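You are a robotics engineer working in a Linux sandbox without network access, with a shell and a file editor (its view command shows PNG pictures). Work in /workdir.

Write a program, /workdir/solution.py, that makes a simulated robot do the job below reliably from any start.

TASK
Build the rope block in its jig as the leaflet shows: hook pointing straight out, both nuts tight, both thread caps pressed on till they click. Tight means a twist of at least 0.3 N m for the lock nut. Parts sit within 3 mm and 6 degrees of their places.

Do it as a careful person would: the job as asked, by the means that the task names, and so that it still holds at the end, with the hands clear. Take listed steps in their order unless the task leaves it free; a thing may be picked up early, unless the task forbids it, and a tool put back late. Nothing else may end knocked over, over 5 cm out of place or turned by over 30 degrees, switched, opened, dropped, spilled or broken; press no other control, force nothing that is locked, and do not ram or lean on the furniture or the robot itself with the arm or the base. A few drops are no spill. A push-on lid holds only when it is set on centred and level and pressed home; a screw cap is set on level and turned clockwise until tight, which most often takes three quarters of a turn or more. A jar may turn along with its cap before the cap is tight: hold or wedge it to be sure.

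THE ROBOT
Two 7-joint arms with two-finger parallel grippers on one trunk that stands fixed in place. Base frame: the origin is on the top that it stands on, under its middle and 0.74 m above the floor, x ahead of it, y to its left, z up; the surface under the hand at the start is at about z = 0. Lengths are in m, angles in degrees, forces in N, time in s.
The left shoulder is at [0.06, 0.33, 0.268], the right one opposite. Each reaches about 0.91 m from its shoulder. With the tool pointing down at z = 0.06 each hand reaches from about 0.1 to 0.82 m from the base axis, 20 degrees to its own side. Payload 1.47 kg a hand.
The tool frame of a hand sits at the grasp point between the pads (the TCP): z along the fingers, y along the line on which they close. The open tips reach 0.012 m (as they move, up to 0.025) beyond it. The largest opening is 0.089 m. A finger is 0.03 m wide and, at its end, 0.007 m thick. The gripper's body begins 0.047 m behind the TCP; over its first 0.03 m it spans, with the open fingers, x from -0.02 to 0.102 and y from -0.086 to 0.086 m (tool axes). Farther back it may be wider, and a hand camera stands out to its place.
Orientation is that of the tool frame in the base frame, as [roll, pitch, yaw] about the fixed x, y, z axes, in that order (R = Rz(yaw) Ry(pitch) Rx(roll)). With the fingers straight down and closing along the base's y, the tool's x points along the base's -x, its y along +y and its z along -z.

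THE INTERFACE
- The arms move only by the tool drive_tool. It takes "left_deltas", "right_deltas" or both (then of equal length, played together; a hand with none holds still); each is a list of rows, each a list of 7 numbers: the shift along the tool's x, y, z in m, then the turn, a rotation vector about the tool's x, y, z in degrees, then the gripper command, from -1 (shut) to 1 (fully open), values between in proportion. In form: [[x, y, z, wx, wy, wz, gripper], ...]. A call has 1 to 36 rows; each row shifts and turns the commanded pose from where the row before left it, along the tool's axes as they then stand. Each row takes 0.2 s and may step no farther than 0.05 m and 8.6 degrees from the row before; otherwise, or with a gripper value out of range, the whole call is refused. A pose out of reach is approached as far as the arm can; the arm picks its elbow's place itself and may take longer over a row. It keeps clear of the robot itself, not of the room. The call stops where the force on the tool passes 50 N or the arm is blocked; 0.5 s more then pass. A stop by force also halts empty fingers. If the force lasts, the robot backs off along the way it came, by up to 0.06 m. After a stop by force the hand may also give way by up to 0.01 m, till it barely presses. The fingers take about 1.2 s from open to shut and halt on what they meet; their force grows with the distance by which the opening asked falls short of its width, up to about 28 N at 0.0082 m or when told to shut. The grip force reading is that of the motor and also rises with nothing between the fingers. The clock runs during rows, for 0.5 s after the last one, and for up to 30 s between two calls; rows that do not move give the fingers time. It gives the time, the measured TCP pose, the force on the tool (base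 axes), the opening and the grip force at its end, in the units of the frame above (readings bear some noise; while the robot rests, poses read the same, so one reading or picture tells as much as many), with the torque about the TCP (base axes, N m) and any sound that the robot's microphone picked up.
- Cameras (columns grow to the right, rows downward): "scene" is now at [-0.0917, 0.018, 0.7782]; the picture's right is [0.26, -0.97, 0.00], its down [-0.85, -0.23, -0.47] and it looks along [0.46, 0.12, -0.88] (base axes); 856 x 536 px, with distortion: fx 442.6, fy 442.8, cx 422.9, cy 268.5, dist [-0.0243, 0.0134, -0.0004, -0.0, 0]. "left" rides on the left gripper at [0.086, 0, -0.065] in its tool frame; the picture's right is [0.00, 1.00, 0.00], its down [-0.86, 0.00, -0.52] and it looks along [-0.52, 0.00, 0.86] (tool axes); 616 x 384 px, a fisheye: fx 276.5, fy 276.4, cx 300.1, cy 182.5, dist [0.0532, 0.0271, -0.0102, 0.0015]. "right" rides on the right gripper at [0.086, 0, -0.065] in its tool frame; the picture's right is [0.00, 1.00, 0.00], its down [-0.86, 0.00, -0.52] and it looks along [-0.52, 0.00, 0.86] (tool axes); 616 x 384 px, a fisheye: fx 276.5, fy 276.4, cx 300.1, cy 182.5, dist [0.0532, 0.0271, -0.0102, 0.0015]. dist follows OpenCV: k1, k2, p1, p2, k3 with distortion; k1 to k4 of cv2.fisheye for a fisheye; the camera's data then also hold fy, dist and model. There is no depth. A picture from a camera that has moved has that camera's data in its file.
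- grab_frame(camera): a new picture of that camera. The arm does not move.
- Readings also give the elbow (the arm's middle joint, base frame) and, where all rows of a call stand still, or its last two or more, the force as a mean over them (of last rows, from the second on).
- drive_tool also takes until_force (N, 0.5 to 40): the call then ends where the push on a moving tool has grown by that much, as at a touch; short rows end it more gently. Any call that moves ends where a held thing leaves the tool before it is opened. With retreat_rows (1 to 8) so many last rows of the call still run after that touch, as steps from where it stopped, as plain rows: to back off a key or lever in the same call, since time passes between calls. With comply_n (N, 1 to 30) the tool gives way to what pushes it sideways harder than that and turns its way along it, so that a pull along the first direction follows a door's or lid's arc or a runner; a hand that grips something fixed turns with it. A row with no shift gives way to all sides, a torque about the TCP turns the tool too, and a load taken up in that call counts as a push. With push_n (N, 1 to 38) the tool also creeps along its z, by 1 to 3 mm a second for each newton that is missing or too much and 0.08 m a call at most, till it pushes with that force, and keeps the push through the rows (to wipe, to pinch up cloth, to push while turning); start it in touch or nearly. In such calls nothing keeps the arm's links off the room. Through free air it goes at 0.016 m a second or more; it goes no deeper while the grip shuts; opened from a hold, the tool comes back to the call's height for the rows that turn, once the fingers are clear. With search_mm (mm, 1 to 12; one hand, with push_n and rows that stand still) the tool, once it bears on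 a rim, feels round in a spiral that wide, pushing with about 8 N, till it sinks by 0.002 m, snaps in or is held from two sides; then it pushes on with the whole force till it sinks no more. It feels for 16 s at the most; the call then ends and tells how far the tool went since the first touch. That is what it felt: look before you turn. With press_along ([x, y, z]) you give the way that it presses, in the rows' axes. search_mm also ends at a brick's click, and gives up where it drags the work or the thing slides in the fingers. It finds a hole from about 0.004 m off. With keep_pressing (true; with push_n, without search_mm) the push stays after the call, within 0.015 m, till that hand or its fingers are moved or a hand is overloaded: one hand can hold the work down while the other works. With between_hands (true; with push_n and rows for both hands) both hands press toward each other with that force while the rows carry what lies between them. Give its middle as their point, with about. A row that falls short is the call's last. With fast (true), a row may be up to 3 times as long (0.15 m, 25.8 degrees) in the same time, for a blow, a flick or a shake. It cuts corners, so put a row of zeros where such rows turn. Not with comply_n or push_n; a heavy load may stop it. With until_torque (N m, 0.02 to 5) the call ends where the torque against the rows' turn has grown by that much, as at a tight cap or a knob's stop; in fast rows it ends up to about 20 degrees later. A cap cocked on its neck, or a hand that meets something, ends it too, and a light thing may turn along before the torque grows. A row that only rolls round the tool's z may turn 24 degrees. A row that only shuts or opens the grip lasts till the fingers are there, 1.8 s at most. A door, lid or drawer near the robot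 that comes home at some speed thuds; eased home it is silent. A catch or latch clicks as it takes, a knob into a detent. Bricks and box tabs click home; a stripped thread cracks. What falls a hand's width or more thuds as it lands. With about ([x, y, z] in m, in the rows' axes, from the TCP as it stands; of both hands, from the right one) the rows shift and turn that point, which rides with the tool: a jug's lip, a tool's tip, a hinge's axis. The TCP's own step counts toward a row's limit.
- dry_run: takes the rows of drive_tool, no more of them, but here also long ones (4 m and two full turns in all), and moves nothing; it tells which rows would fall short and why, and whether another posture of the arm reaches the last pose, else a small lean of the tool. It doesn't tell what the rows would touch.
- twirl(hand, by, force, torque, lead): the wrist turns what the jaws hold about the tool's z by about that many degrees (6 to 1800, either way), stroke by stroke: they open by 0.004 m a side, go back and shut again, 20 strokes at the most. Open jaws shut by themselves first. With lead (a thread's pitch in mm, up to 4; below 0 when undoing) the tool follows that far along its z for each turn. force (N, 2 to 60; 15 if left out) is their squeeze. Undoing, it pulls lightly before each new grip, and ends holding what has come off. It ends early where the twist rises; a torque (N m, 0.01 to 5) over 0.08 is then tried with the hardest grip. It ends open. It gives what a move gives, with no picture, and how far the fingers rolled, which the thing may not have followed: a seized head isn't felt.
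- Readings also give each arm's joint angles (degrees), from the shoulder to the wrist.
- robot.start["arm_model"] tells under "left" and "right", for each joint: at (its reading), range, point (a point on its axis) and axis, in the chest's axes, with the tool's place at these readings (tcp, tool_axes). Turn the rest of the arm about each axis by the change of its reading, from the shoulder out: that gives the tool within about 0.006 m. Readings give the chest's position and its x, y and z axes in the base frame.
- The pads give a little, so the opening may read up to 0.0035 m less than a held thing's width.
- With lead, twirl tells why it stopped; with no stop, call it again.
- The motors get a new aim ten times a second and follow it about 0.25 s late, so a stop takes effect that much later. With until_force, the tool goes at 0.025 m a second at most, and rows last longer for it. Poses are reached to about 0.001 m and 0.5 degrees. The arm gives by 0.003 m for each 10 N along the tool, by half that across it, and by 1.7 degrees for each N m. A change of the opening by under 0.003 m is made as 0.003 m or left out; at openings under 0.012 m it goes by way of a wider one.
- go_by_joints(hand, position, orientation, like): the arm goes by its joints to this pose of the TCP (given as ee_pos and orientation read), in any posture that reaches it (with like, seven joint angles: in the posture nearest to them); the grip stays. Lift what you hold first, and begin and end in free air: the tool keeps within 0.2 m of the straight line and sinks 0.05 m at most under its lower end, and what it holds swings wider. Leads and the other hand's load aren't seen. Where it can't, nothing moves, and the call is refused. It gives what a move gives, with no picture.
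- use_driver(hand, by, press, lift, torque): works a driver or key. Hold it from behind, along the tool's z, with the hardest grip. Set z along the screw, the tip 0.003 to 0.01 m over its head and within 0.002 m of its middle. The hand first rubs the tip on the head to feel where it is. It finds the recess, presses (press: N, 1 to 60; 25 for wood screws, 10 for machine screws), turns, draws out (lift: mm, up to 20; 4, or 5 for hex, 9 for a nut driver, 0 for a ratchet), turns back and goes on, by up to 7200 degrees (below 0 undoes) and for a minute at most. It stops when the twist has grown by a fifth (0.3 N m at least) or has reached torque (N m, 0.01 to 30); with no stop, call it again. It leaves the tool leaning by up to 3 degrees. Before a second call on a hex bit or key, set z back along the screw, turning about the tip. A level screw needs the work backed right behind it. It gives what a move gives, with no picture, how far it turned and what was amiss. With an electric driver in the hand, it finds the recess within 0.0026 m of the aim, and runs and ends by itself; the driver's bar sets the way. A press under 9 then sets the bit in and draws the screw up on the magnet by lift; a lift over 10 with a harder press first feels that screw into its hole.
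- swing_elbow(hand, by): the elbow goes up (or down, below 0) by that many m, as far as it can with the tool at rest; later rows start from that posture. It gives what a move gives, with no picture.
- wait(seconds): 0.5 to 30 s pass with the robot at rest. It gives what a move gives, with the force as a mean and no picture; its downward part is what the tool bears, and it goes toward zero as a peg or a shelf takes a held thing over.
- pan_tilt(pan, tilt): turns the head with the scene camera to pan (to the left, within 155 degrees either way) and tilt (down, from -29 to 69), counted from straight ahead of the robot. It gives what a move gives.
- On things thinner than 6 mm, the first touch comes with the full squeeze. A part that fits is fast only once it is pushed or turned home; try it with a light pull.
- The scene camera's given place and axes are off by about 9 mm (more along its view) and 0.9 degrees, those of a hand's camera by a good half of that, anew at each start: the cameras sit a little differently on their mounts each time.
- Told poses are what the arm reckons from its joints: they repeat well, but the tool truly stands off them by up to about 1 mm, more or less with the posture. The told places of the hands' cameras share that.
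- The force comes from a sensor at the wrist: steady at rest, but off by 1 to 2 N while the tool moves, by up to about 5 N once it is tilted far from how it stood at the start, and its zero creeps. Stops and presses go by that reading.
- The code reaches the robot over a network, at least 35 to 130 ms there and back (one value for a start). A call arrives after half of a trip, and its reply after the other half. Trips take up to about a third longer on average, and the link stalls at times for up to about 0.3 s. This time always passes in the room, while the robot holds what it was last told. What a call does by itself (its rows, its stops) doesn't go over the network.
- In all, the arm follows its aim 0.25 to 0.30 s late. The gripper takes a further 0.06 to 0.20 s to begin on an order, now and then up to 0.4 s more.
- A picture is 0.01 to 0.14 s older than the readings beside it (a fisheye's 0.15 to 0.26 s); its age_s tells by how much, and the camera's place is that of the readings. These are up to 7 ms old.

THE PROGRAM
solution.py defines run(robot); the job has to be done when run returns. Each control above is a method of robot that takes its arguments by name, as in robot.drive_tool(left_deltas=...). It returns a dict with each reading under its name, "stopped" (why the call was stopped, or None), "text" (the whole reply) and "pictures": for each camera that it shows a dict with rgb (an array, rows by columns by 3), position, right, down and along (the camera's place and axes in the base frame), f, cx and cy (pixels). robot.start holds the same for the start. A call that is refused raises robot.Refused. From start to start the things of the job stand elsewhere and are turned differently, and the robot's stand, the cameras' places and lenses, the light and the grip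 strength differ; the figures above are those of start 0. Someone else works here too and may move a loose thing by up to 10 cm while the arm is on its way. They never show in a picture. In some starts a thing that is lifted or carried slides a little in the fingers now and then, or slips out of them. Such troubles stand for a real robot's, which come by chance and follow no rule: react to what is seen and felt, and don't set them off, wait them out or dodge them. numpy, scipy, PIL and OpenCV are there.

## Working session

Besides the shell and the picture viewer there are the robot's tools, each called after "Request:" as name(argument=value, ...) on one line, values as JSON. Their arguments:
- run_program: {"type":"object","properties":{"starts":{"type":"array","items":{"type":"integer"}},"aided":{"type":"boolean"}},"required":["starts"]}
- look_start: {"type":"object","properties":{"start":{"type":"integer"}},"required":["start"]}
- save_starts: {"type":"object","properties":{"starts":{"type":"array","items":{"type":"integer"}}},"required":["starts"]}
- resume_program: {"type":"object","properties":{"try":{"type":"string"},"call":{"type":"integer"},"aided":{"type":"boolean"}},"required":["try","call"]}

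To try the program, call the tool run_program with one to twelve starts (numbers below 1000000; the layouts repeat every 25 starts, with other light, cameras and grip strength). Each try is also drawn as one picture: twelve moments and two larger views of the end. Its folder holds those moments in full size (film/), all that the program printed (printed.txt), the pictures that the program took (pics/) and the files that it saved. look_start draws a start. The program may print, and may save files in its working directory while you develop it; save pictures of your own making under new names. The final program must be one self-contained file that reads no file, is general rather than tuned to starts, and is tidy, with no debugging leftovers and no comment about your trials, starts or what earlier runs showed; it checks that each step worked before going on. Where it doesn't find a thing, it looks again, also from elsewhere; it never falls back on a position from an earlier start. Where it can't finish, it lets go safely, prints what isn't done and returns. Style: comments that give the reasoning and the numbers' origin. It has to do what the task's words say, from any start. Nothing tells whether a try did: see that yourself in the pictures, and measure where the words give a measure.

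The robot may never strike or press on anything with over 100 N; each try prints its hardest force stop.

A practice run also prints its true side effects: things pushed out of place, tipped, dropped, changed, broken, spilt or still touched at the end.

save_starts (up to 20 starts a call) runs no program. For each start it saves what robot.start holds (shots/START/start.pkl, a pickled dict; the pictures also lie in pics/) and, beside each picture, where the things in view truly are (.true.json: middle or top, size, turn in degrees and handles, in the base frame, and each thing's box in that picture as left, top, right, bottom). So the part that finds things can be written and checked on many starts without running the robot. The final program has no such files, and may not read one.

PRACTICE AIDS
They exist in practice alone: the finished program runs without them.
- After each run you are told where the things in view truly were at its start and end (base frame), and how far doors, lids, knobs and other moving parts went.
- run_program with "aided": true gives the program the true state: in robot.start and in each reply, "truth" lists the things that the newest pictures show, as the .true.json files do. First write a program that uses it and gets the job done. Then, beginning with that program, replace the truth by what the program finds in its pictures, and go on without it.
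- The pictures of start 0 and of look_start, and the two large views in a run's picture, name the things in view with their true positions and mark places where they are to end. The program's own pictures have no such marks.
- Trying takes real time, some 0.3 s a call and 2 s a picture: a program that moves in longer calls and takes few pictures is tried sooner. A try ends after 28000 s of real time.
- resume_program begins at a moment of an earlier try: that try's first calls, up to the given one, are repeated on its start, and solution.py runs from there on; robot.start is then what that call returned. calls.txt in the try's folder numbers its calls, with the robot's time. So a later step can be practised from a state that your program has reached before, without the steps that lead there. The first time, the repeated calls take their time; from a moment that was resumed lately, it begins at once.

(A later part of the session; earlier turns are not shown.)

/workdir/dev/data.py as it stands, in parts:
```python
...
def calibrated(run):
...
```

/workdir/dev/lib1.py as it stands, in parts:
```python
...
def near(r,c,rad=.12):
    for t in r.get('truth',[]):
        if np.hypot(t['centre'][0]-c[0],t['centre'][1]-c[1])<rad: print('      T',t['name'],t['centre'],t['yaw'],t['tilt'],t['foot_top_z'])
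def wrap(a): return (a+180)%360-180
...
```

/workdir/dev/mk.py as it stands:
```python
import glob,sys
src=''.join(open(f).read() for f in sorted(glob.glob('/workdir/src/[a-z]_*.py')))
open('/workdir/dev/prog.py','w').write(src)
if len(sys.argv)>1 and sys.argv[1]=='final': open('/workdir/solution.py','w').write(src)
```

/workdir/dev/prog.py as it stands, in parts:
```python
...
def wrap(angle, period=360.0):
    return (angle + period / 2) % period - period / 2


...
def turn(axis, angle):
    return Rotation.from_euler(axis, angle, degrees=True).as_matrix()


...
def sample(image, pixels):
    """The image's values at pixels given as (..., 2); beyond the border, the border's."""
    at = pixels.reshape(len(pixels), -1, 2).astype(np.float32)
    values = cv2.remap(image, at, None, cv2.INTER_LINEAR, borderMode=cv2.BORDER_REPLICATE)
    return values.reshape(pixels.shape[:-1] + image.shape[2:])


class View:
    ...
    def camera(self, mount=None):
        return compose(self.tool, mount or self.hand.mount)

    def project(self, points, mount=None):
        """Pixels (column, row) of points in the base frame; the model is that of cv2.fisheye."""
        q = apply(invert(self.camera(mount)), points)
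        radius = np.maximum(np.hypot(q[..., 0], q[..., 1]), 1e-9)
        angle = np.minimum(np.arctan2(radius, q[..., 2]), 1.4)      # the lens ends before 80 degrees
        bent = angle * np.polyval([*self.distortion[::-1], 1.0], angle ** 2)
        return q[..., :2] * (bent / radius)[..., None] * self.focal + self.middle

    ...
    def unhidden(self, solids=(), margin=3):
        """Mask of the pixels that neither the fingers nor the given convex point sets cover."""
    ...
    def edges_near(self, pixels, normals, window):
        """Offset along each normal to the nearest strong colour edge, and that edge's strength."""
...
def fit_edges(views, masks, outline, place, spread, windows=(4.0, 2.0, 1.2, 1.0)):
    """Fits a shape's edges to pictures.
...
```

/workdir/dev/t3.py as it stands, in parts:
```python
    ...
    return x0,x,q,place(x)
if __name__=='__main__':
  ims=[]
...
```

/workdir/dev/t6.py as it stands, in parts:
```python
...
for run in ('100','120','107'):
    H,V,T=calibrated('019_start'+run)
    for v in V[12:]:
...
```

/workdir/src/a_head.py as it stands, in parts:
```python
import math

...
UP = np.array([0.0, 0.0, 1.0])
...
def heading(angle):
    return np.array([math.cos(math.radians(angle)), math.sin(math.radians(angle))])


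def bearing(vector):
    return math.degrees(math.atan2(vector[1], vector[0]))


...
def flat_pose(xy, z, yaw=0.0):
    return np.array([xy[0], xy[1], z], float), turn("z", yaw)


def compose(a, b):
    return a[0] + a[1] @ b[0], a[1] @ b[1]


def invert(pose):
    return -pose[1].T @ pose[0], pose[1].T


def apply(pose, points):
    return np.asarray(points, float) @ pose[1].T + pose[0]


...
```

View /tmp/m_a.png

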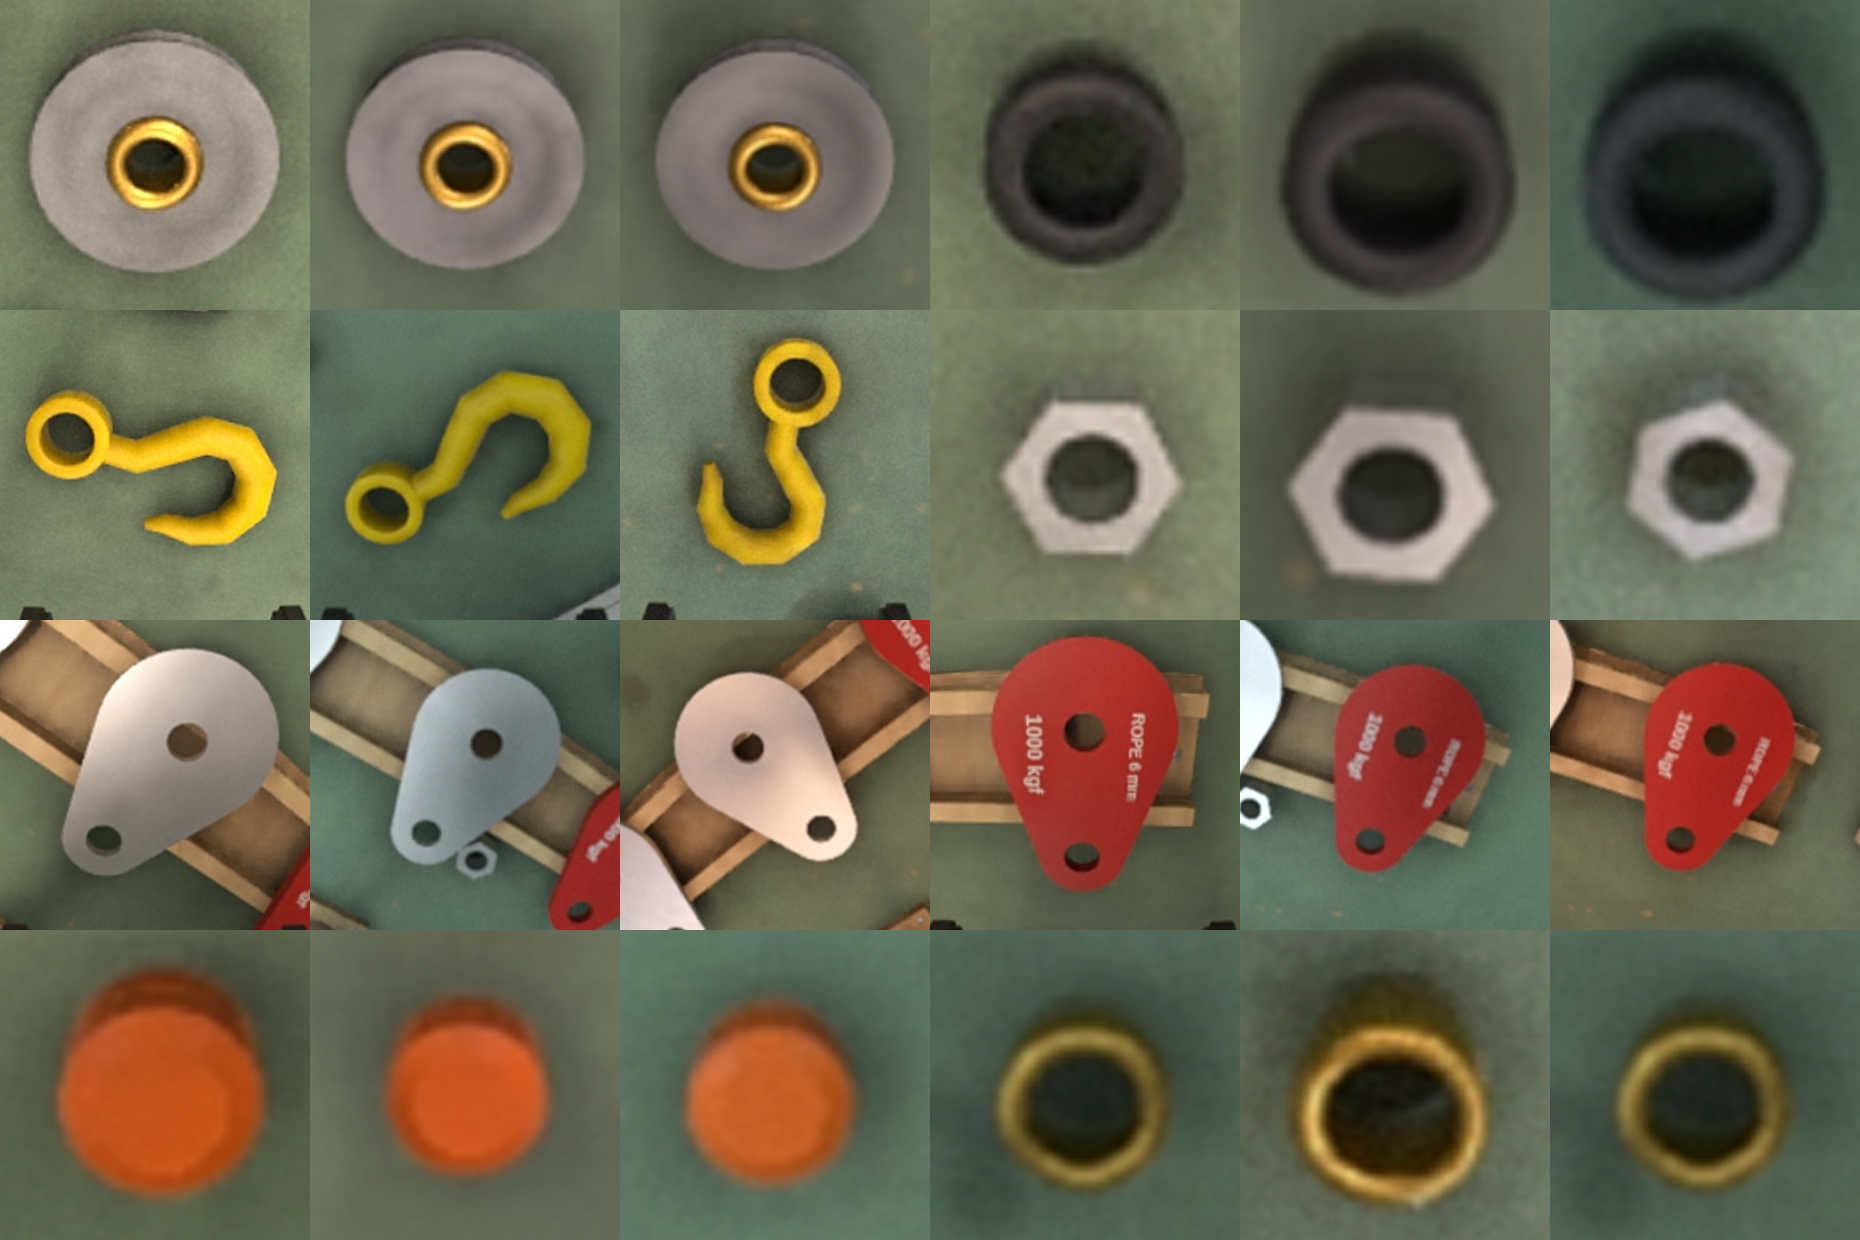

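```bash
cd /workdir; cat > src/d_parts.py <<'E'


# --------------------------------------------------------------------------
# The parts' shapes, measured in calibrated close-ups. Each has its origin on the underside,
# in the middle of its (main) hole; x runs toward a plate's small hole, the hook's bend or a
# flat of the nut.
# --------------------------------------------------------------------------

PIN_GAP = 0.046
PIN_SHOULDER, PIN_TOP = 0.074, 0.096     # the pins are 12 mm thick up to the first, then 10 mm
BIG_END, SMALL_END = 0.029, 0.015        # radii of the plates' teardrop
JIG_TOP, RAIL_TOP = 0.012, 0.014         # the pinned plate lies flush with the jig's board

# The hook's bar: x, y and radius along its middle line, which lies 7.5 mm up.
HOOK_BAR = np.array([(14, 0, 5.5), (26.5, 0.9, 5.8), (46.9, 18.8, 7), (60.3, 20.6, 7.6),
                     (72, 12.8, 8.2), (76, -0.5, 8.4), (70.9, -13.9, 7.2), (60.1, -20.8, 5.7),
                     (46.3, -21.6, 3.9), (39.6, -25.2, 2)]) / 1000


def circle(radius, z, x=0.0, count=36):
    """Points and tangents of a level circle; the tangents run counter-clockwise."""
    angle = (np.arange(count) + 0.5) * 2 * np.pi / count
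    out = np.column_stack([np.cos(angle), np.sin(angle), 0 * angle])
    return out * radius + [x, 0, z], np.cross(UP, out)


def polygon(corners, z, spacing):
    """Evenly spaced points and tangents along a closed level polygon."""
    closed = np.vstack([corners, corners[:1]])
    length = np.r_[0, np.cumsum(np.linalg.norm(np.diff(closed, axis=0), axis=1))]
    count = round(length[-1] / spacing)
    at = (np.arange(count) + 0.5) * length[-1] / count
    here, ahead = (np.column_stack([*(np.interp(s, length, c) for c in closed.T), 0 * at + z])
                   for s in (at, at + 1e-5))
    return here, (ahead - here) / np.linalg.norm(ahead - here, axis=1)[:, None]


def teardrop(grow=0.0):
    """Corners of the plates' outline, counter-clockwise."""
    flank = math.degrees(math.acos((BIG_END - SMALL_END) / PIN_GAP))
    big = [(BIG_END + grow) * heading(a) for a in np.linspace(flank, 360 - flank, 60)]
    small = [(SMALL_END + grow) * heading(a) + [PIN_GAP, 0] for a in np.linspace(-flank, flank, 30)]
    return np.array(big + small)


def joined(*edges):
    return np.vstack([edge[0] for edge in edges]), np.vstack([edge[1] for edge in edges])


def walled(edge, height, eye):
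    """A prism's top rim, and its bottom rim where the camera at `eye` sees the wall."""
    points, tangents = edge
    facing = (np.cross(tangents, UP) * (eye - points)).sum(1) > 0
    return joined(edge, (points[facing] - height * UP, tangents[facing]))


def hook_bar(shares):
    """Middle points, directions and radii of the hook's bar at these shares of each stretch."""
    steps = np.diff(HOOK_BAR, axis=0)
    at = np.vstack([HOOK_BAR[:-1] + share * steps for share in shares])
    along = np.tile(steps * [1, 1, 0], (len(shares), 1))
    return at * [1, 1, 0] + 0.0075 * UP, along / np.linalg.norm(along, axis=1)[:, None], at[:, 2:]


def hook_edges(eye):
    middle, along, radius = hook_bar((0.25, 0.42, 0.58, 0.75))
    aside = np.cross(along, eye - middle)
    aside *= radius / np.linalg.norm(aside, axis=1)[:, None]
    return joined(circle(0.015, 0.015), circle(0.0102, 0.015), (middle + aside, along), (middle - aside, -along))


def pin_edges(eye, main_from, hook_from):
    """The edges of both pins, each above the height from which it is bare."""
    edges = []
    for x, bare in ((0.0, main_from), (PIN_GAP, hook_from)):
        if bare > PIN_TOP:
            continue
        toward = eye[:2] - [x, 0]
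        for radius, low, high in ((0.006, 0.0, PIN_SHOULDER), (0.0049, PIN_SHOULDER, PIN_TOP)):
            z = np.arange(max(low + 0.002, bare + 0.004), high - 0.002, 0.0025)
            grazing = math.degrees(math.acos(min(1.0, radius / np.linalg.norm(toward))))
            for side in (1, -1):
                xy = radius * heading(bearing(toward) + side * grazing) + [x, 0]
                edges.append((np.column_stack([0 * z + xy[0], 0 * z + xy[1], z]), np.outer(0 * z + side, UP)))
        rim, tangents = circle(0.0049, PIN_TOP - 0.001, x, 24)       # under the chamfered end
        far = np.cross(tangents, UP)[:, :2] @ toward < 0
        edges += [circle(0.0037, PIN_TOP + 0.0007, x, 16), (rim[far], tangents[far])]
    return joined(*edges)


def ring(inner, outer, x=0.0):
    """Points that fill a level ring."""
    return np.vstack([circle(r, 0, x, 24)[0] for r in np.linspace(inner, outer, 3)])


@dataclass(eq=False)
class Kind:
    name: str
    radius: float           # of the round end, by which all but the hook are gripped
    height: float
    edges: object           # eye -> edge points and tangents
    colours: tuple          # (colour, inner radius, outer radius, least share) round the hole
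    tail: tuple = ()        # (colour, points, least share) for what stands out to one side
    period: float = 0.0     # the turn after which it looks the same; 0 for any turn
    foot: float = 0.0       # height at which it lies ready
    tip_rise: float = 0.002     # the fingertips' height above its underside in a grip


def round_kind(name, height, radii, colours, **more):
    edge = joined(*(circle(radius, height) for radius in radii))
    return Kind(name, radii[0], height, lambda eye: edge, colours, **more)


def plate_kind(name, height, colour, foot, *more_colours):
    rim = polygon(teardrop(), height, 0.003)
    holes = [circle(0.0065, height, x, 24) for x in (0, PIN_GAP)]
    return Kind(name, BIG_END, height, lambda eye: joined(rim, *holes),
                ((colour, 0.010, 0.026, 0.6), *more_colours),
                ((colour, ring(0.009, 0.012, PIN_GAP), 0.5),), 360.0, foot, 0.0005)


HEXAGON = polygon(np.array([0.0098 * heading(a) for a in range(30, 390, 60)]), 0.012, 0.0016)
SHEAVE = round_kind("sheave", 0.016, (0.028, 0.0113, 0.007),
                    (("grey", 0.015, 0.025, 0.6), ("brass", 0.0075, 0.0105, 0.3), ("bench", 0.034, 0.04, 0.25)))
SPACER = round_kind("spacer", 0.016, (0.011, 0.007),
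                    (("black", 0.007, 0.0095, 0.6), ("bench", 0.019, 0.024, 0.3)), tip_rise=0.004)
BUSH = round_kind("brass bush", 0.016, (0.0095, 0.007),
                  (("brass", 0.0075, 0.009, 0.35), ("dark", 0.0, 0.004, 0.4), ("bench", 0.014, 0.02, 0.35)),
                  tip_rise=0.004)
CAP = round_kind("thread cap", 0.015, (0.009,),
                 (("orange", 0.002, 0.0075, 0.6), ("bench", 0.017, 0.022, 0.3)), tip_rise=0.003)
NUT = Kind("lock nut", 0.0085, 0.012, lambda eye: joined(HEXAGON, circle(0.005, 0.012, count=24)),
           (("grey", 0.006, 0.008, 0.45), ("dark", 0.0, 0.003, 0.15), ("table", 0.013, 0.018, 0.2)), period=60.0)
HOOK = Kind("hook", 0.015, 0.015, hook_edges, (("yellow", 0.0112, 0.014, 0.5), ("dark", 0.0, 0.006, 0.2)),
            (("yellow", hook_bar((0.25, 0.75))[0] * [1, 1, 0], 0.6),), 360.0, tip_rise=0.001)
DIVIDER = plate_kind("divider plate", 0.004, "grey", RAIL_TOP, ("dark", 0.0, 0.004, 0.0))
TOP_PLATE = plate_kind("top plate", 0.006, "red", RAIL_TOP)
PINNED_PLATE = plate_kind("pinned plate", JIG_TOP, "red", 0.0, ("wood", 0.035, 0.045, 0.55))
E
sed -i 's/^import math$/import math\nfrom dataclasses import dataclass/' src/a_head.py
cat > dev/t7.py <<'E'
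# radial residuals per edge feature with truth as start
from data import *
K={'rope s':SHEAVE,'black ':SPACER,'brass ':BUSH,'lock n':NUT,'thread':CAP,'liftin':HOOK,'divide':DIVIDER,'top ch':TOP_PLATE}
def true_pose(t):
    k=K[t['name'][:6]]; c=np.array(t['centre'][:2])
    if k in(DIVIDER,TOP_PLATE): c=c-.016*heading(t['yaw'])
    if k is HOOK: c=c-.0337*heading(t['yaw'])
    return k,flat_pose(c,t['foot_top_z'][0],t['yaw'])
if __name__=='__main__':
  R={};E={}
  for run in ('100','102','109','120','121','107'):
    H,V,T=calibrated('019_start'+run)
    for v in V[12:]:
        if v.tool[0][2]>.14: continue
        m=v.unhidden()
        for t in v.truth:
            if t['name'][:6] not in K: continue
            k,p=true_pose(t); eye=v.camera()[0]
            if np.linalg.norm(p[0][:2]-eye[:2])>.7*eye[2] or sample(m,v.project(apply(p,circle(.03,.015)[0]))).min()<1: continue
            pl=lambda x:(compose(p,flat_pose(x[:2],0,x[2])),None)
            x,q=fit_edges([v],[m],lambda x,e:k.edges(e),pl,[.002,.002,3 if k.period else 1e-3],(3,1.5,1,1))
            P=pl(x)[0]; pts,tan=k.edges(apply(invert(P),eye)); px=v.project(apply(P,pts)); al=v.project(apply(P,pts+1e-4*tan))-px
            n=al[:,::-1]*[1,-1]/np.linalg.norm(al,axis=1)[:,None]; off,st=v.edges_near(px,n,1.5)
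            out=((v.project(apply(P,pts+1e-3*np.cross(tan,UP)))-px)*n).sum(1)
            R.setdefault(k.name,[]).append(np.where(st>4,off/out,np.nan))
            d=P[0]-p[0]; u=(p[0]-eye)[:2]; u/=np.linalg.norm(u)
            E.setdefault(k.name,[]).append([d[:2]@u*1e3,(u[0]*d[1]-u[1]*d[0])*1e3,x[2],q])
  for n in R:
    a=np.nanmedian(R[n],0); e=np.array(E[n])
    print(n,len(e),'mean',e.mean(0).round(2),'sd',e.std(0).round(2),'minq',e[:,3].min().round(2))
    if n=='hook': print(np.median(a[:36]).round(2),np.median(a[36:72]).round(2));print(a[72:].reshape(2,4,9).round(1))
    elif 'plate' in n: print('  ',np.median(a[:-48]).round(2),np.median(a[-48:-24]).round(2),np.median(a[-24:]).round(2))
    elif 'nut' in n: print('  ',np.median(a[:-24]).round(2),np.median(a[-24:]).round(2))
    else: print('  ',np.median(a.reshape(-1,36),1).round(2))
E
python3 dev/mk.py; cd dev; python3 t7.py 2>&1 | grep -v Warn
```

```text
thread cap 26 mean [-0.62 -0.24 -0.    0.99] sd [0.75 0.6  0.   0.02] minq 0.92
   [-0.06]
sheave 14 mean [-0.6   0.34  0.    0.83] sd [0.45 0.48 0.   0.05] minq 0.74
   [-0.07 -0.11 -0.31]
spacer 14 mean [-0.2   0.05  0.    0.82] sd [0.45 0.5  0.   0.11] minq 0.56
   [-0.09 -0.38]
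hook 10 mean [ 0.92 -0.24  0.25  0.83] sd [0.83 0.49 0.52 0.05] minq 0.78
-0.06 -0.43
[[[ 0.6  0.4 -0.2  0.1  0.3  0.   0.4  0.1 -1.1]
  [ 0.4  0.2 -0.3 -0.   0.   0.   0.2 -0.1 -0.9]
  [ 0.4  0.2 -0.4  0.  -0.1  0.   0.3 -0.1 -0.7]
  [ 0.4 -0.  -0.   0.3 -0.   0.1  0.1 -0.2 -0.3]]

 [[ 0.1  0.2 -0.6 -1.3 -1.5 -1.5 -0.9 -0.4  0.3]
  [-0.1  0.3 -0.5 -1.2 -1.4 -1.3 -0.8 -0.3  0.2]
  [-0.   0.2 -0.6 -1.3 -1.4 -1.2 -0.8 -0.2  0. ]
  [-0.   0.  -0.8 -1.4 -1.4 -1.1 -0.8 -0.1 -0. ]]]
lock nut 18 mean [ 0.06  0.17 -0.08  1.  ] sd [0.58 0.61 0.23 0.01] minq 0.97
   0.15 0.1
divider plate 10 mean [ 0.27  0.05 -0.05  0.98] sd [0.26 0.25 0.26 0.03] minq 0.94
   0.22 -0.3 -0.28
top plate 6 mean [ 0.18  0.12 -0.06  0.96] sd [0.3  0.31 0.16 0.03] minq 0.93
   0.21 -0.3 -0.36
brass bush 14 mean [0.04 0.23 0.   0.77] sd [0.55 0.32 0.   0.1 ] minq 0.57
   [-0.38 -0.49]
```

```bash
cd /workdir/dev; cat > t8.py <<'E'
from t7 import *
import prog
data=[calibrated('019_start'+r) for r in ('100','102','109','120','121','107')]
def views(kind,maxt=.9):
    for H,V,T in data:
        for v in V[12:]:
            if v.tool[0][2]>.14: continue
            m=v.unhidden()
            for t in v.truth:
                if K.get(t['name'][:6]) is not kind: continue
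                k,p=true_pose(t); eye=v.camera()[0]
                if np.linalg.norm(p[0][:2]-eye[:2])>maxt*eye[2] or sample(m,v.project(apply(p,circle(.03,.015)[0]))).min()<1: continue
                yield v,m,p
for kind,rs in ((SHEAVE,(.028,.0112,.0066)),(CAP,(.009,)),(SPACER,(.011,.0066)),(BUSH,(.0092,.0065))):
    for r in rs:
        o=[]
        for v,m,p in views(kind):
            pl=lambda x:(compose(p,flat_pose(x[:2],0)),None)
            x,q=fit_edges([v],[m],lambda x,e:circle(r+x[2],kind.height),pl,[.002,.002,.0005],(2,1.5,1,1))
            P=pl(x)[0]; eye=v.camera()[0]; u=(p[0]-eye)[:2]; t=np.linalg.norm(u)/(eye[2]-.016); u/=np.linalg.norm(u)
            o.append([t,(P[0]-p[0])[:2]@u*1e3,x[2]*1e3,q])
        o=np.array(o); print(kind.name,r,len(o),'dz',round(o[:,1]@o[:,0]/(o[:,0]@o[:,0]),2),'dr',np.median(o[:,2]).round(2),'q',o[:,3].mean().round(2))
# hook: vertices from silhouettes, pose from the eye ring
for it in range(4):
    D=[]
    for v,m,p in views(HOOK):
        pl=lambda x:(compose(p,flat_pose(x[:2],0,x[2])),None)
        x,q=fit_edges([v],[m],lambda x,e:joined(circle(.015,.015),circle(.0099,.015)),pl,[.002,.002,1e-3],(3,1.5,1,1))
        P=pl(x)[0]; eye=apply(invert(P),v.camera()[0]); pts,tan=hook_edges(eye); px=v.project(apply(P,pts)); al=v.project(apply(P,pts+1e-4*tan))-px
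        n=al[:,::-1]*[1,-1]/np.linalg.norm(al,axis=1)[:,None]; off,st=v.edges_near(px,n,2)
        D.append((v,P,eye,px+off[:,None]*n,n,(st>5)*(sample(m,px)>.5),P[0]-p[0]))
    B0=HOOK_BAR.copy()
    def res(u):
        prog.HOOK_BAR[:]=B0+u.reshape(-1,3)/1000
        return np.r_[np.concatenate([((v.project(apply(P,hook_edges(e)[0]))-f)*n).sum(1)*w for v,P,e,f,n,w,_ in D]),.3*u]
    s=least_squares(res,np.zeros(30),loss='cauchy',f_scale=.7); res(s.x)
print((HOOK_BAR*1e3).round(1).tolist(),len(D),np.median(abs(s.fun[s.fun!=0])))
E
python3 t8.py
```

```text
sheave 0.028 37 dz -0.63 dr -0.05 q 0.99
sheave 0.0112 37 dz -0.08 dr -0.38 q 0.93
sheave 0.0066 37 dz 0.03 dr -0.08 q 0.97
thread cap 0.009 41 dz -1.48 dr -0.08 q 0.99
spacer 0.011 24 dz -0.02 dr -0.2 q 0.92
spacer 0.0066 24 dz 0.15 dr -0.15 q 0.98
brass bush 0.0092 25 dz -0.12 dr -0.29 q 0.95
brass bush 0.0065 25 dz 0.03 dr 0.01 q 1.0
[[14.1, -0.3, 5.8], [26.2, 0.8, 6.2], [46.1, 18.6, 6.8], [59.3, 20.6, 6.9], [71.0, 12.7, 7.6], [75.2, 0.4, 7.6], [70.7, -12.9, 6.9], [60.0, -20.1, 5.5], [48.0, -21.5, 3.9], [39.6, -25.2, 1.7]] 18 0.32608592695640454
```

```bash
cd /workdir; python3 - <<'E'
import re
s=open('src/d_parts.py').read()
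a=s.index('HOOK_BAR = '); b=s.index('\n\n\ndef circle')
s=s[:a]+'''HOOK_BAR = np.array([(14.1, -0.3, 5.8), (26.2, 0.8, 6.2), (46.1, 18.6, 6.8), (59.3, 20.6, 6.9),
                     (71.0, 12.7, 7.6), (75.2, 0.4, 7.6), (70.7, -12.9, 6.9), (60.0, -20.1, 5.5),
                     (48.0, -21.5, 3.9), (39.6, -25.2, 1.7)]) / 1000'''+s[b:]
s=s.replace("circle(0.0102, 0.015)","circle(0.0099, 0.015)")
a=s.index('def round_kind'); b=s.index('def plate_kind')
s=s[:a]+'''def round_kind(name, radius, height, rims, colours, **more):
    edge = joined(*(circle(*rim) for rim in rims))
    return Kind(name, radius, height, lambda eye: edge, colours, **more)


'''+s[b:]
s=s.replace('round_kind("sheave", 0.016, (0.028, 0.0113, 0.007),','round_kind("sheave", 0.028, 0.016, ((0.028, 0.0154), (0.0109, 0.016), (BORE, 0.016)),')
s=s.replace('round_kind("spacer", 0.016, (0.011, 0.007),','round_kind("spacer", 0.011, 0.016, ((0.0108, 0.016), (BORE, 0.016)),')
s=s.replace('round_kind("brass bush", 0.016, (0.0095, 0.007),','round_kind("brass bush", 0.0095, 0.016, ((0.009, 0.016), (BORE, 0.016)),')
s=s.replace('round_kind("thread cap", 0.015, (0.009,),','round_kind("thread cap", 0.009, 0.015, ((0.009, 0.0135),),')
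s=s.replace("circle(0.0065, height, x, 24)","circle(BORE, height, x, 24)")
s=s.replace("BIG_END, SMALL_END = 0.029","BORE = 0.0064                            # radius of the holes that go over the pins\nBIG_END, SMALL_END = 0.029")
s=s.replace('("brass", 0.0075, 0.009, 0.35)','("brass", 0.007, 0.0088, 0.35)')
s=s.replace(''', 0.0098 * heading''',''', 0.0098 * heading''')
open('src/d_parts.py','w').write(s)
E
cat > src/e_find.py <<'E'


# --------------------------------------------------------------------------
# Finding things in a picture
# --------------------------------------------------------------------------

def ramp(values, zero, one):
    return np.clip((values - zero) / (one - zero), 0, 1)


def colours_of(tone):
    """How much each place looks like each material, from 0 to 1.

    The bounds lie between the materials' colours as measured under changing light, in logs
    relative to the table (light, red, blue): steel (-0.1 to 0.8, 0.13, 0.19), black plastic
    (-0.8, 0.14, 0.16), brass (-0.1, 0.3, -0.4), yellow (0.3, 0.3, -1.0), orange (-0.2, 0.85,
    -0.6), red (-0.7, 1.1, 0.1), wood (0.27, 0.31, -0.09).
    """
    light = np.log(tone[..., 1])
    red, blue = np.log(tone[..., 0]) - light, np.log(tone[..., 2]) - light
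    table = ramp(np.hypot(red, blue), 0.12, 0.06)
    grey = ramp(blue, 0.04, 0.11) * ramp(red, 0.32, 0.22) * ramp(light, -0.45, -0.25)
    wood = ramp(np.hypot(red - 0.31, blue + 0.09), 0.16, 0.08) * ramp(light, -0.6, -0.3)
    return {
        "table": table, "grey": grey, "wood": wood, "bench": np.maximum(table, wood),
        "paper": ramp(red, 0.08, 0.14) * ramp(red, 0.45, 0.35) * ramp(light, 0.05, 0.2) * ramp(blue, 0.0, 0.06),
        "dark": ramp(light, -0.1, -0.5),
        "black": ramp(light, -0.35, -0.55) * ramp(red, 0.4, 0.3) * ramp(blue, -0.1, 0.03),
        "brass": ramp(blue, -0.1, -0.22) * ramp(red, 0.08, 0.18) * ramp(red, 0.6, 0.45) * ramp(light, -0.7, -0.45),
        "yellow": ramp(blue, -0.4, -0.6) * ramp(red, 0.6, 0.45) * ramp(light, -0.2, 0.0),
        "orange": ramp(red, 0.45, 0.6) * ramp(blue, -0.15, -0.3),
        "red": ramp(red, 0.45, 0.6) * ramp(blue, -0.2, -0.08),
        "blue": ramp(blue, 0.45, 0.65) * ramp(red, 0.0, -0.2),
    }


class TopView:
    """A picture redrawn as seen from straight above, true to scale at the height `z`."""

    def __init__(self, view, middle, reach, cell, z, solids=()):
        self.corner, self.cell, self.z = np.asarray(middle) - reach, cell, z
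        self.eye = view.camera()[0]
        steps = np.arange(0, 2 * reach, cell)
        x, y = np.meshgrid(self.corner[0] + steps, self.corner[1] + steps)
        pixels = view.project(np.dstack([x, y, 0 * x + z]))
        self.seen = sample(view.unhidden(solids), pixels)
        self.colours = {name: share * self.seen for name, share in colours_of(sample(view.tone, pixels)).items()}

    def ring_share(self, image, inner, outer):
        half = math.ceil(outer / self.cell)
        radius = np.hypot(*np.mgrid[-half:half + 1, -half:half + 1]) * self.cell
        kernel = ramp(np.abs(radius - (inner + outer) / 2), (outer - inner + self.cell) / 2, (outer - inner) / 2)
        return cv2.filter2D(image, -1, kernel / kernel.sum(), borderType=cv2.BORDER_CONSTANT)

    def find(self, kind):
        """The places where the kind's colours are seen, as (score, pose), the best first."""
        score = self.ring_share(self.seen, 0.0, kind.radius + 0.004) > 0.95
        for colour, inner, outer, least in kind.colours:
            share = self.ring_share(self.colours[colour], inner, outer)
            score = score * share * (share >= least)
        found = []
        while score.max() > 0 and len(found) < 8:
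            row, column = np.unravel_index(score.argmax(), score.shape)
            best, yaw = float(score[row, column]) ** (1 / len(kind.colours)), 0.0
            cv2.circle(score, (int(column), int(row)), round(1.6 * kind.radius / self.cell), 0, -1)
            if kind.tail:
                yaws = np.arange(0, 360, 3.0)
                fits = np.ones(len(yaws))
                for colour, points, least in kind.tail:
                    cells = np.array([points @ turn("z", a).T for a in yaws])[..., :2] / self.cell + [column, row]
                    share = sample(self.colours[colour], cells).mean(1)
                    fits *= share * (share >= least)
                near_best = fits >= 0.95 * fits.max()
                best, yaw = best * fits.max(), bearing(sum(heading(a) for a in yaws[near_best]))
            # The top face lies on the same ray, at its own height.
            along = (self.eye[2] - kind.foot - kind.height) / (self.eye[2] - self.z)
            xy = self.eye[:2] + along * (self.corner + self.cell * np.array([column, row]) - self.eye[:2])
            if best > 0:
                found.append((best, flat_pose(xy, kind.foot, yaw)))
        return sorted(found, key=lambda item: -item[0])


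def top_view(view, solids=()):
    """All that lies within 50 degrees of straight down, at about the picture's own resolution."""
    eye = view.camera()[0]
    return TopView(view, eye[:2], 1.2 * eye[2], eye[2] / 270, 0.015, solids)
E
cat > dev/t9.py <<'E'
from t7 import *
import time,sys
from collections import defaultdict
K['pinned']=PINNED_PLATE
tp=defaultdict(list);fp=defaultdict(list);fn=defaultdict(list); ims=[]
for run in ('100','102','109','120','121','107'):
    H,V,T=calibrated('019_start'+run)
    for i,v in enumerate(V[2:]):
        if i>10 and i%3: continue
        t0=time.time(); tv=top_view(v); eye=tv.eye
        def tpose(t):
            k=K[t['name'][:6]]; c=np.array(t['centre'][:2])
            return c-(.016 if 'plate' in k.name else .0337*(k is HOOK))*heading(t['yaw'])
        for n,k in K.items():
            tr=[(tpose(t),t['yaw']) for t in v.truth if t['name'][:6]==n]; F=tv.find(k)
            for s,p in F:
                d=[np.linalg.norm(p[0][:2]-c) for c,y in tr]
                if d and min(d)<.008: tp[n].append((s,min(d)*1e3,abs(wrap(bearing(p[1][:,0])-tr[np.argmin(d)][1]))*bool(k.tail)))
                else: fp[n].append((run,i,round(s,2),p[0][:2].round(2).tolist()))
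            for c,y in tr:
                if np.linalg.norm(c-eye[:2])<1.0*eye[2] and sample(v.unhidden(),v.project(circle(k.radius+.008,.015)[0]+[*c,0])).min()>=1 and not any(np.linalg.norm(p[0][:2]-c)<.008 for s,p in F): fn[n].append((run,i,c.round(2).tolist(),round(np.linalg.norm(c-eye[:2])/eye[2],2)))
print(time.time()-t0)
for n in K:
    a=np.array(tp[n]); print(n,len(a),'score',np.percentile(a[:,0],[0,10,50]).round(2),'err',np.percentile(a[:,1],[50,100]).round(1),a[:,2].max().round(1)); print('  FP',len(fp[n]),fp[n][:8]); print('  FN',len(fn[n]),[(a,b,c,float(d)) for a,b,c,d in fn[n][:6]])
E
python3 dev/mk.py; cd dev; python3 t9.py
```

```text
0.4717555046081543
rope s 123 score [0.57 0.73 0.9 ] err [1.4 5.1] 0.0
  FP 47 [('100', 12, 0.4, [0.46, 0.23]), ('100', 18, 0.51, [0.47, 0.24]), ('100', 18, 0.43, [0.48, 0.11]), ('100', 21, 0.49, [0.47, 0.24]), ('100', 21, 0.45, [0.48, 0.12]), ('102', 1, 0.43, [0.28, -0.3]), ('102', 1, 0.41, [0.39, -0.28]), ('102', 2, 0.38, [0.49, -0.28])]
  FN 0 []
black  93 score [0.65 0.95 1.  ] err [3.4 7.8] 0.0
  FP 379 [('100', 0, 0.79, [0.05, 0.02]), ('100', 0, 0.76, [0.05, -0.0]), ('100', 0, 0.73, [0.04, -0.02]), ('100', 0, 0.71, [0.02, -0.03]), ('100', 0, 0.71, [0.04, 0.03]), ('100', 0, 0.64, [0.01, -0.04]), ('100', 1, 0.82, [0.05, -0.02]), ('100', 1, 0.81, [0.05, 0.01])]
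  FN 0 []
brass  58 score [0.66 0.85 0.93] err [0.9 4.6] 0.0
  FP 512 [('100', 0, 0.74, [0.28, 0.02]), ('100', 0, 0.66, [0.25, 0.02]), ('100', 0, 0.61, [0.34, 0.56]), ('100', 0, 0.56, [0.3, 0.57]), ('100', 0, 0.54, [0.29, 0.01]), ('100', 0, 0.54, [0.31, 0.53]), ('100', 0, 0.53, [0.36, 0.54]), ('100', 1, 0.65, [0.35, 0.53])]
  FN 0 []
lock n 105 score [0.62 0.81 0.96] err [1.3 4.4] 0.0
  FP 739 [('100', 0, 0.57, [0.12, 0.16]), ('100', 0, 0.56, [0.15, 0.12]), ('100', 0, 0.56, [0.35, 0.45]), ('100', 0, 0.54, [0.24, 0.32]), ('100', 0, 0.53, [0.25, 0.28]), ('100', 0, 0.52, [0.25, 0.3]), ('100', 1, 0.54, [0.14, 0.14]), ('100', 1, 0.54, [0.22, 0.27])]
  FN 0 []
thread 113 score [0.7  0.91 0.99] err [4.1 7.6] 0.0
  FP 24 [('100', 0, 0.95, [0.4, -0.06]), ('100', 5, 0.95, [0.41, 0.07]), ('100', 9, 0.86, [0.41, 0.07]), ('100', 10, 0.61, [0.4, -0.07]), ('100', 27, 0.98, [0.4, 0.09]), ('100', 27, 0.94, [0.4, -0.06]), ('102', 12, 0.54, [0.36, -0.15]), ('109', 4, 0.92, [0.65, -0.03])]
  FN 1 [('107', 2, [0.33, -0.05], 0.85)]
liftin 45 score [0.59 0.87 0.99] err [1.3 4.5] 9.0
  FP 3 [('109', 21, np.float64(0.52), [0.25, -0.21]), ('121', 9, np.float64(0.49), [0.3, 0.07]), ('107', 21, np.float64(0.3), [0.26, 0.15])]
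  FN 2 [('120', 8, [0.48, -0.04], 0.62), ('107', 15, [0.27, 0.13], 0.51)]
divide 78 score [0.3  0.82 0.93] err [1.  7.3] 7.5
  FP 482 [('100', 0, np.float64(0.36), [0.05, 0.79]), ('100', 0, np.float64(0.34), [0.14, 0.8]), ('100', 0, np.float64(0.31), [0.09, 0.38]), ('100', 0, np.float64(0.3), [0.25, 0.76]), ('100', 0, np.float64(0.29), [0.1, 0.74]), ('100', 0, np.float64(0.24), [-0.02, 0.77]), ('100', 0, np.float64(0.18), [0.06, 0.75]), ('100', 0, np.float64(0.16), [0.15, 0.75])]
  FN 1 [('109', 0, [0.71, 0.04], 0.95)]
top ch 36 score [0.53 0.94 0.98] err [4.  5.8] 15.0
  FP 95 [('100', 0, np.float64(0.92), [0.25, 0.13]), ('100', 1, np.float64(0.78), [0.25, 0.12]), ('100', 1, np.float64(0.64), [0.38, -0.2]), ('100', 2, np.float64(0.69), [0.38, -0.2]), ('100', 5, np.float64(0.65), [0.38, -0.2]), ('100', 5, np.float64(0.62), [0.25, 0.07]), ('100', 6, np.float64(0.72), [0.26, 0.12]), ('100', 7, np.float64(0.65), [0.38, -0.2])]
  FN 0 []
pinned 48 score [0.46 0.55 0.63] err [4.6 7.4] 12.0
  FP 23 [('100', 2, np.float64(0.8), [0.25, 0.12]), ('100', 5, np.float64(0.67), [0.25, 0.08]), ('100', 6, np.float64(0.67), [0.25, 0.12]), ('100', 7, np.float64(0.66), [0.25, 0.08]), ('102', 4, np.float64(0.76), [0.57, 0.0]), ('102', 9, np.float64(0.79), [0.57, -0.0]), ('109', 4, np.float64(0.77), [0.44, 0.0]), ('109', 9, np.float64(0.71), [0.43, -0.0])]
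  FN 3 [('120', 5, [0.3, -0.03], 0.87), ('121', 5, [0.3, -0.03], 0.87), ('121', 12, [0.3, -0.03], 0.31)]
```

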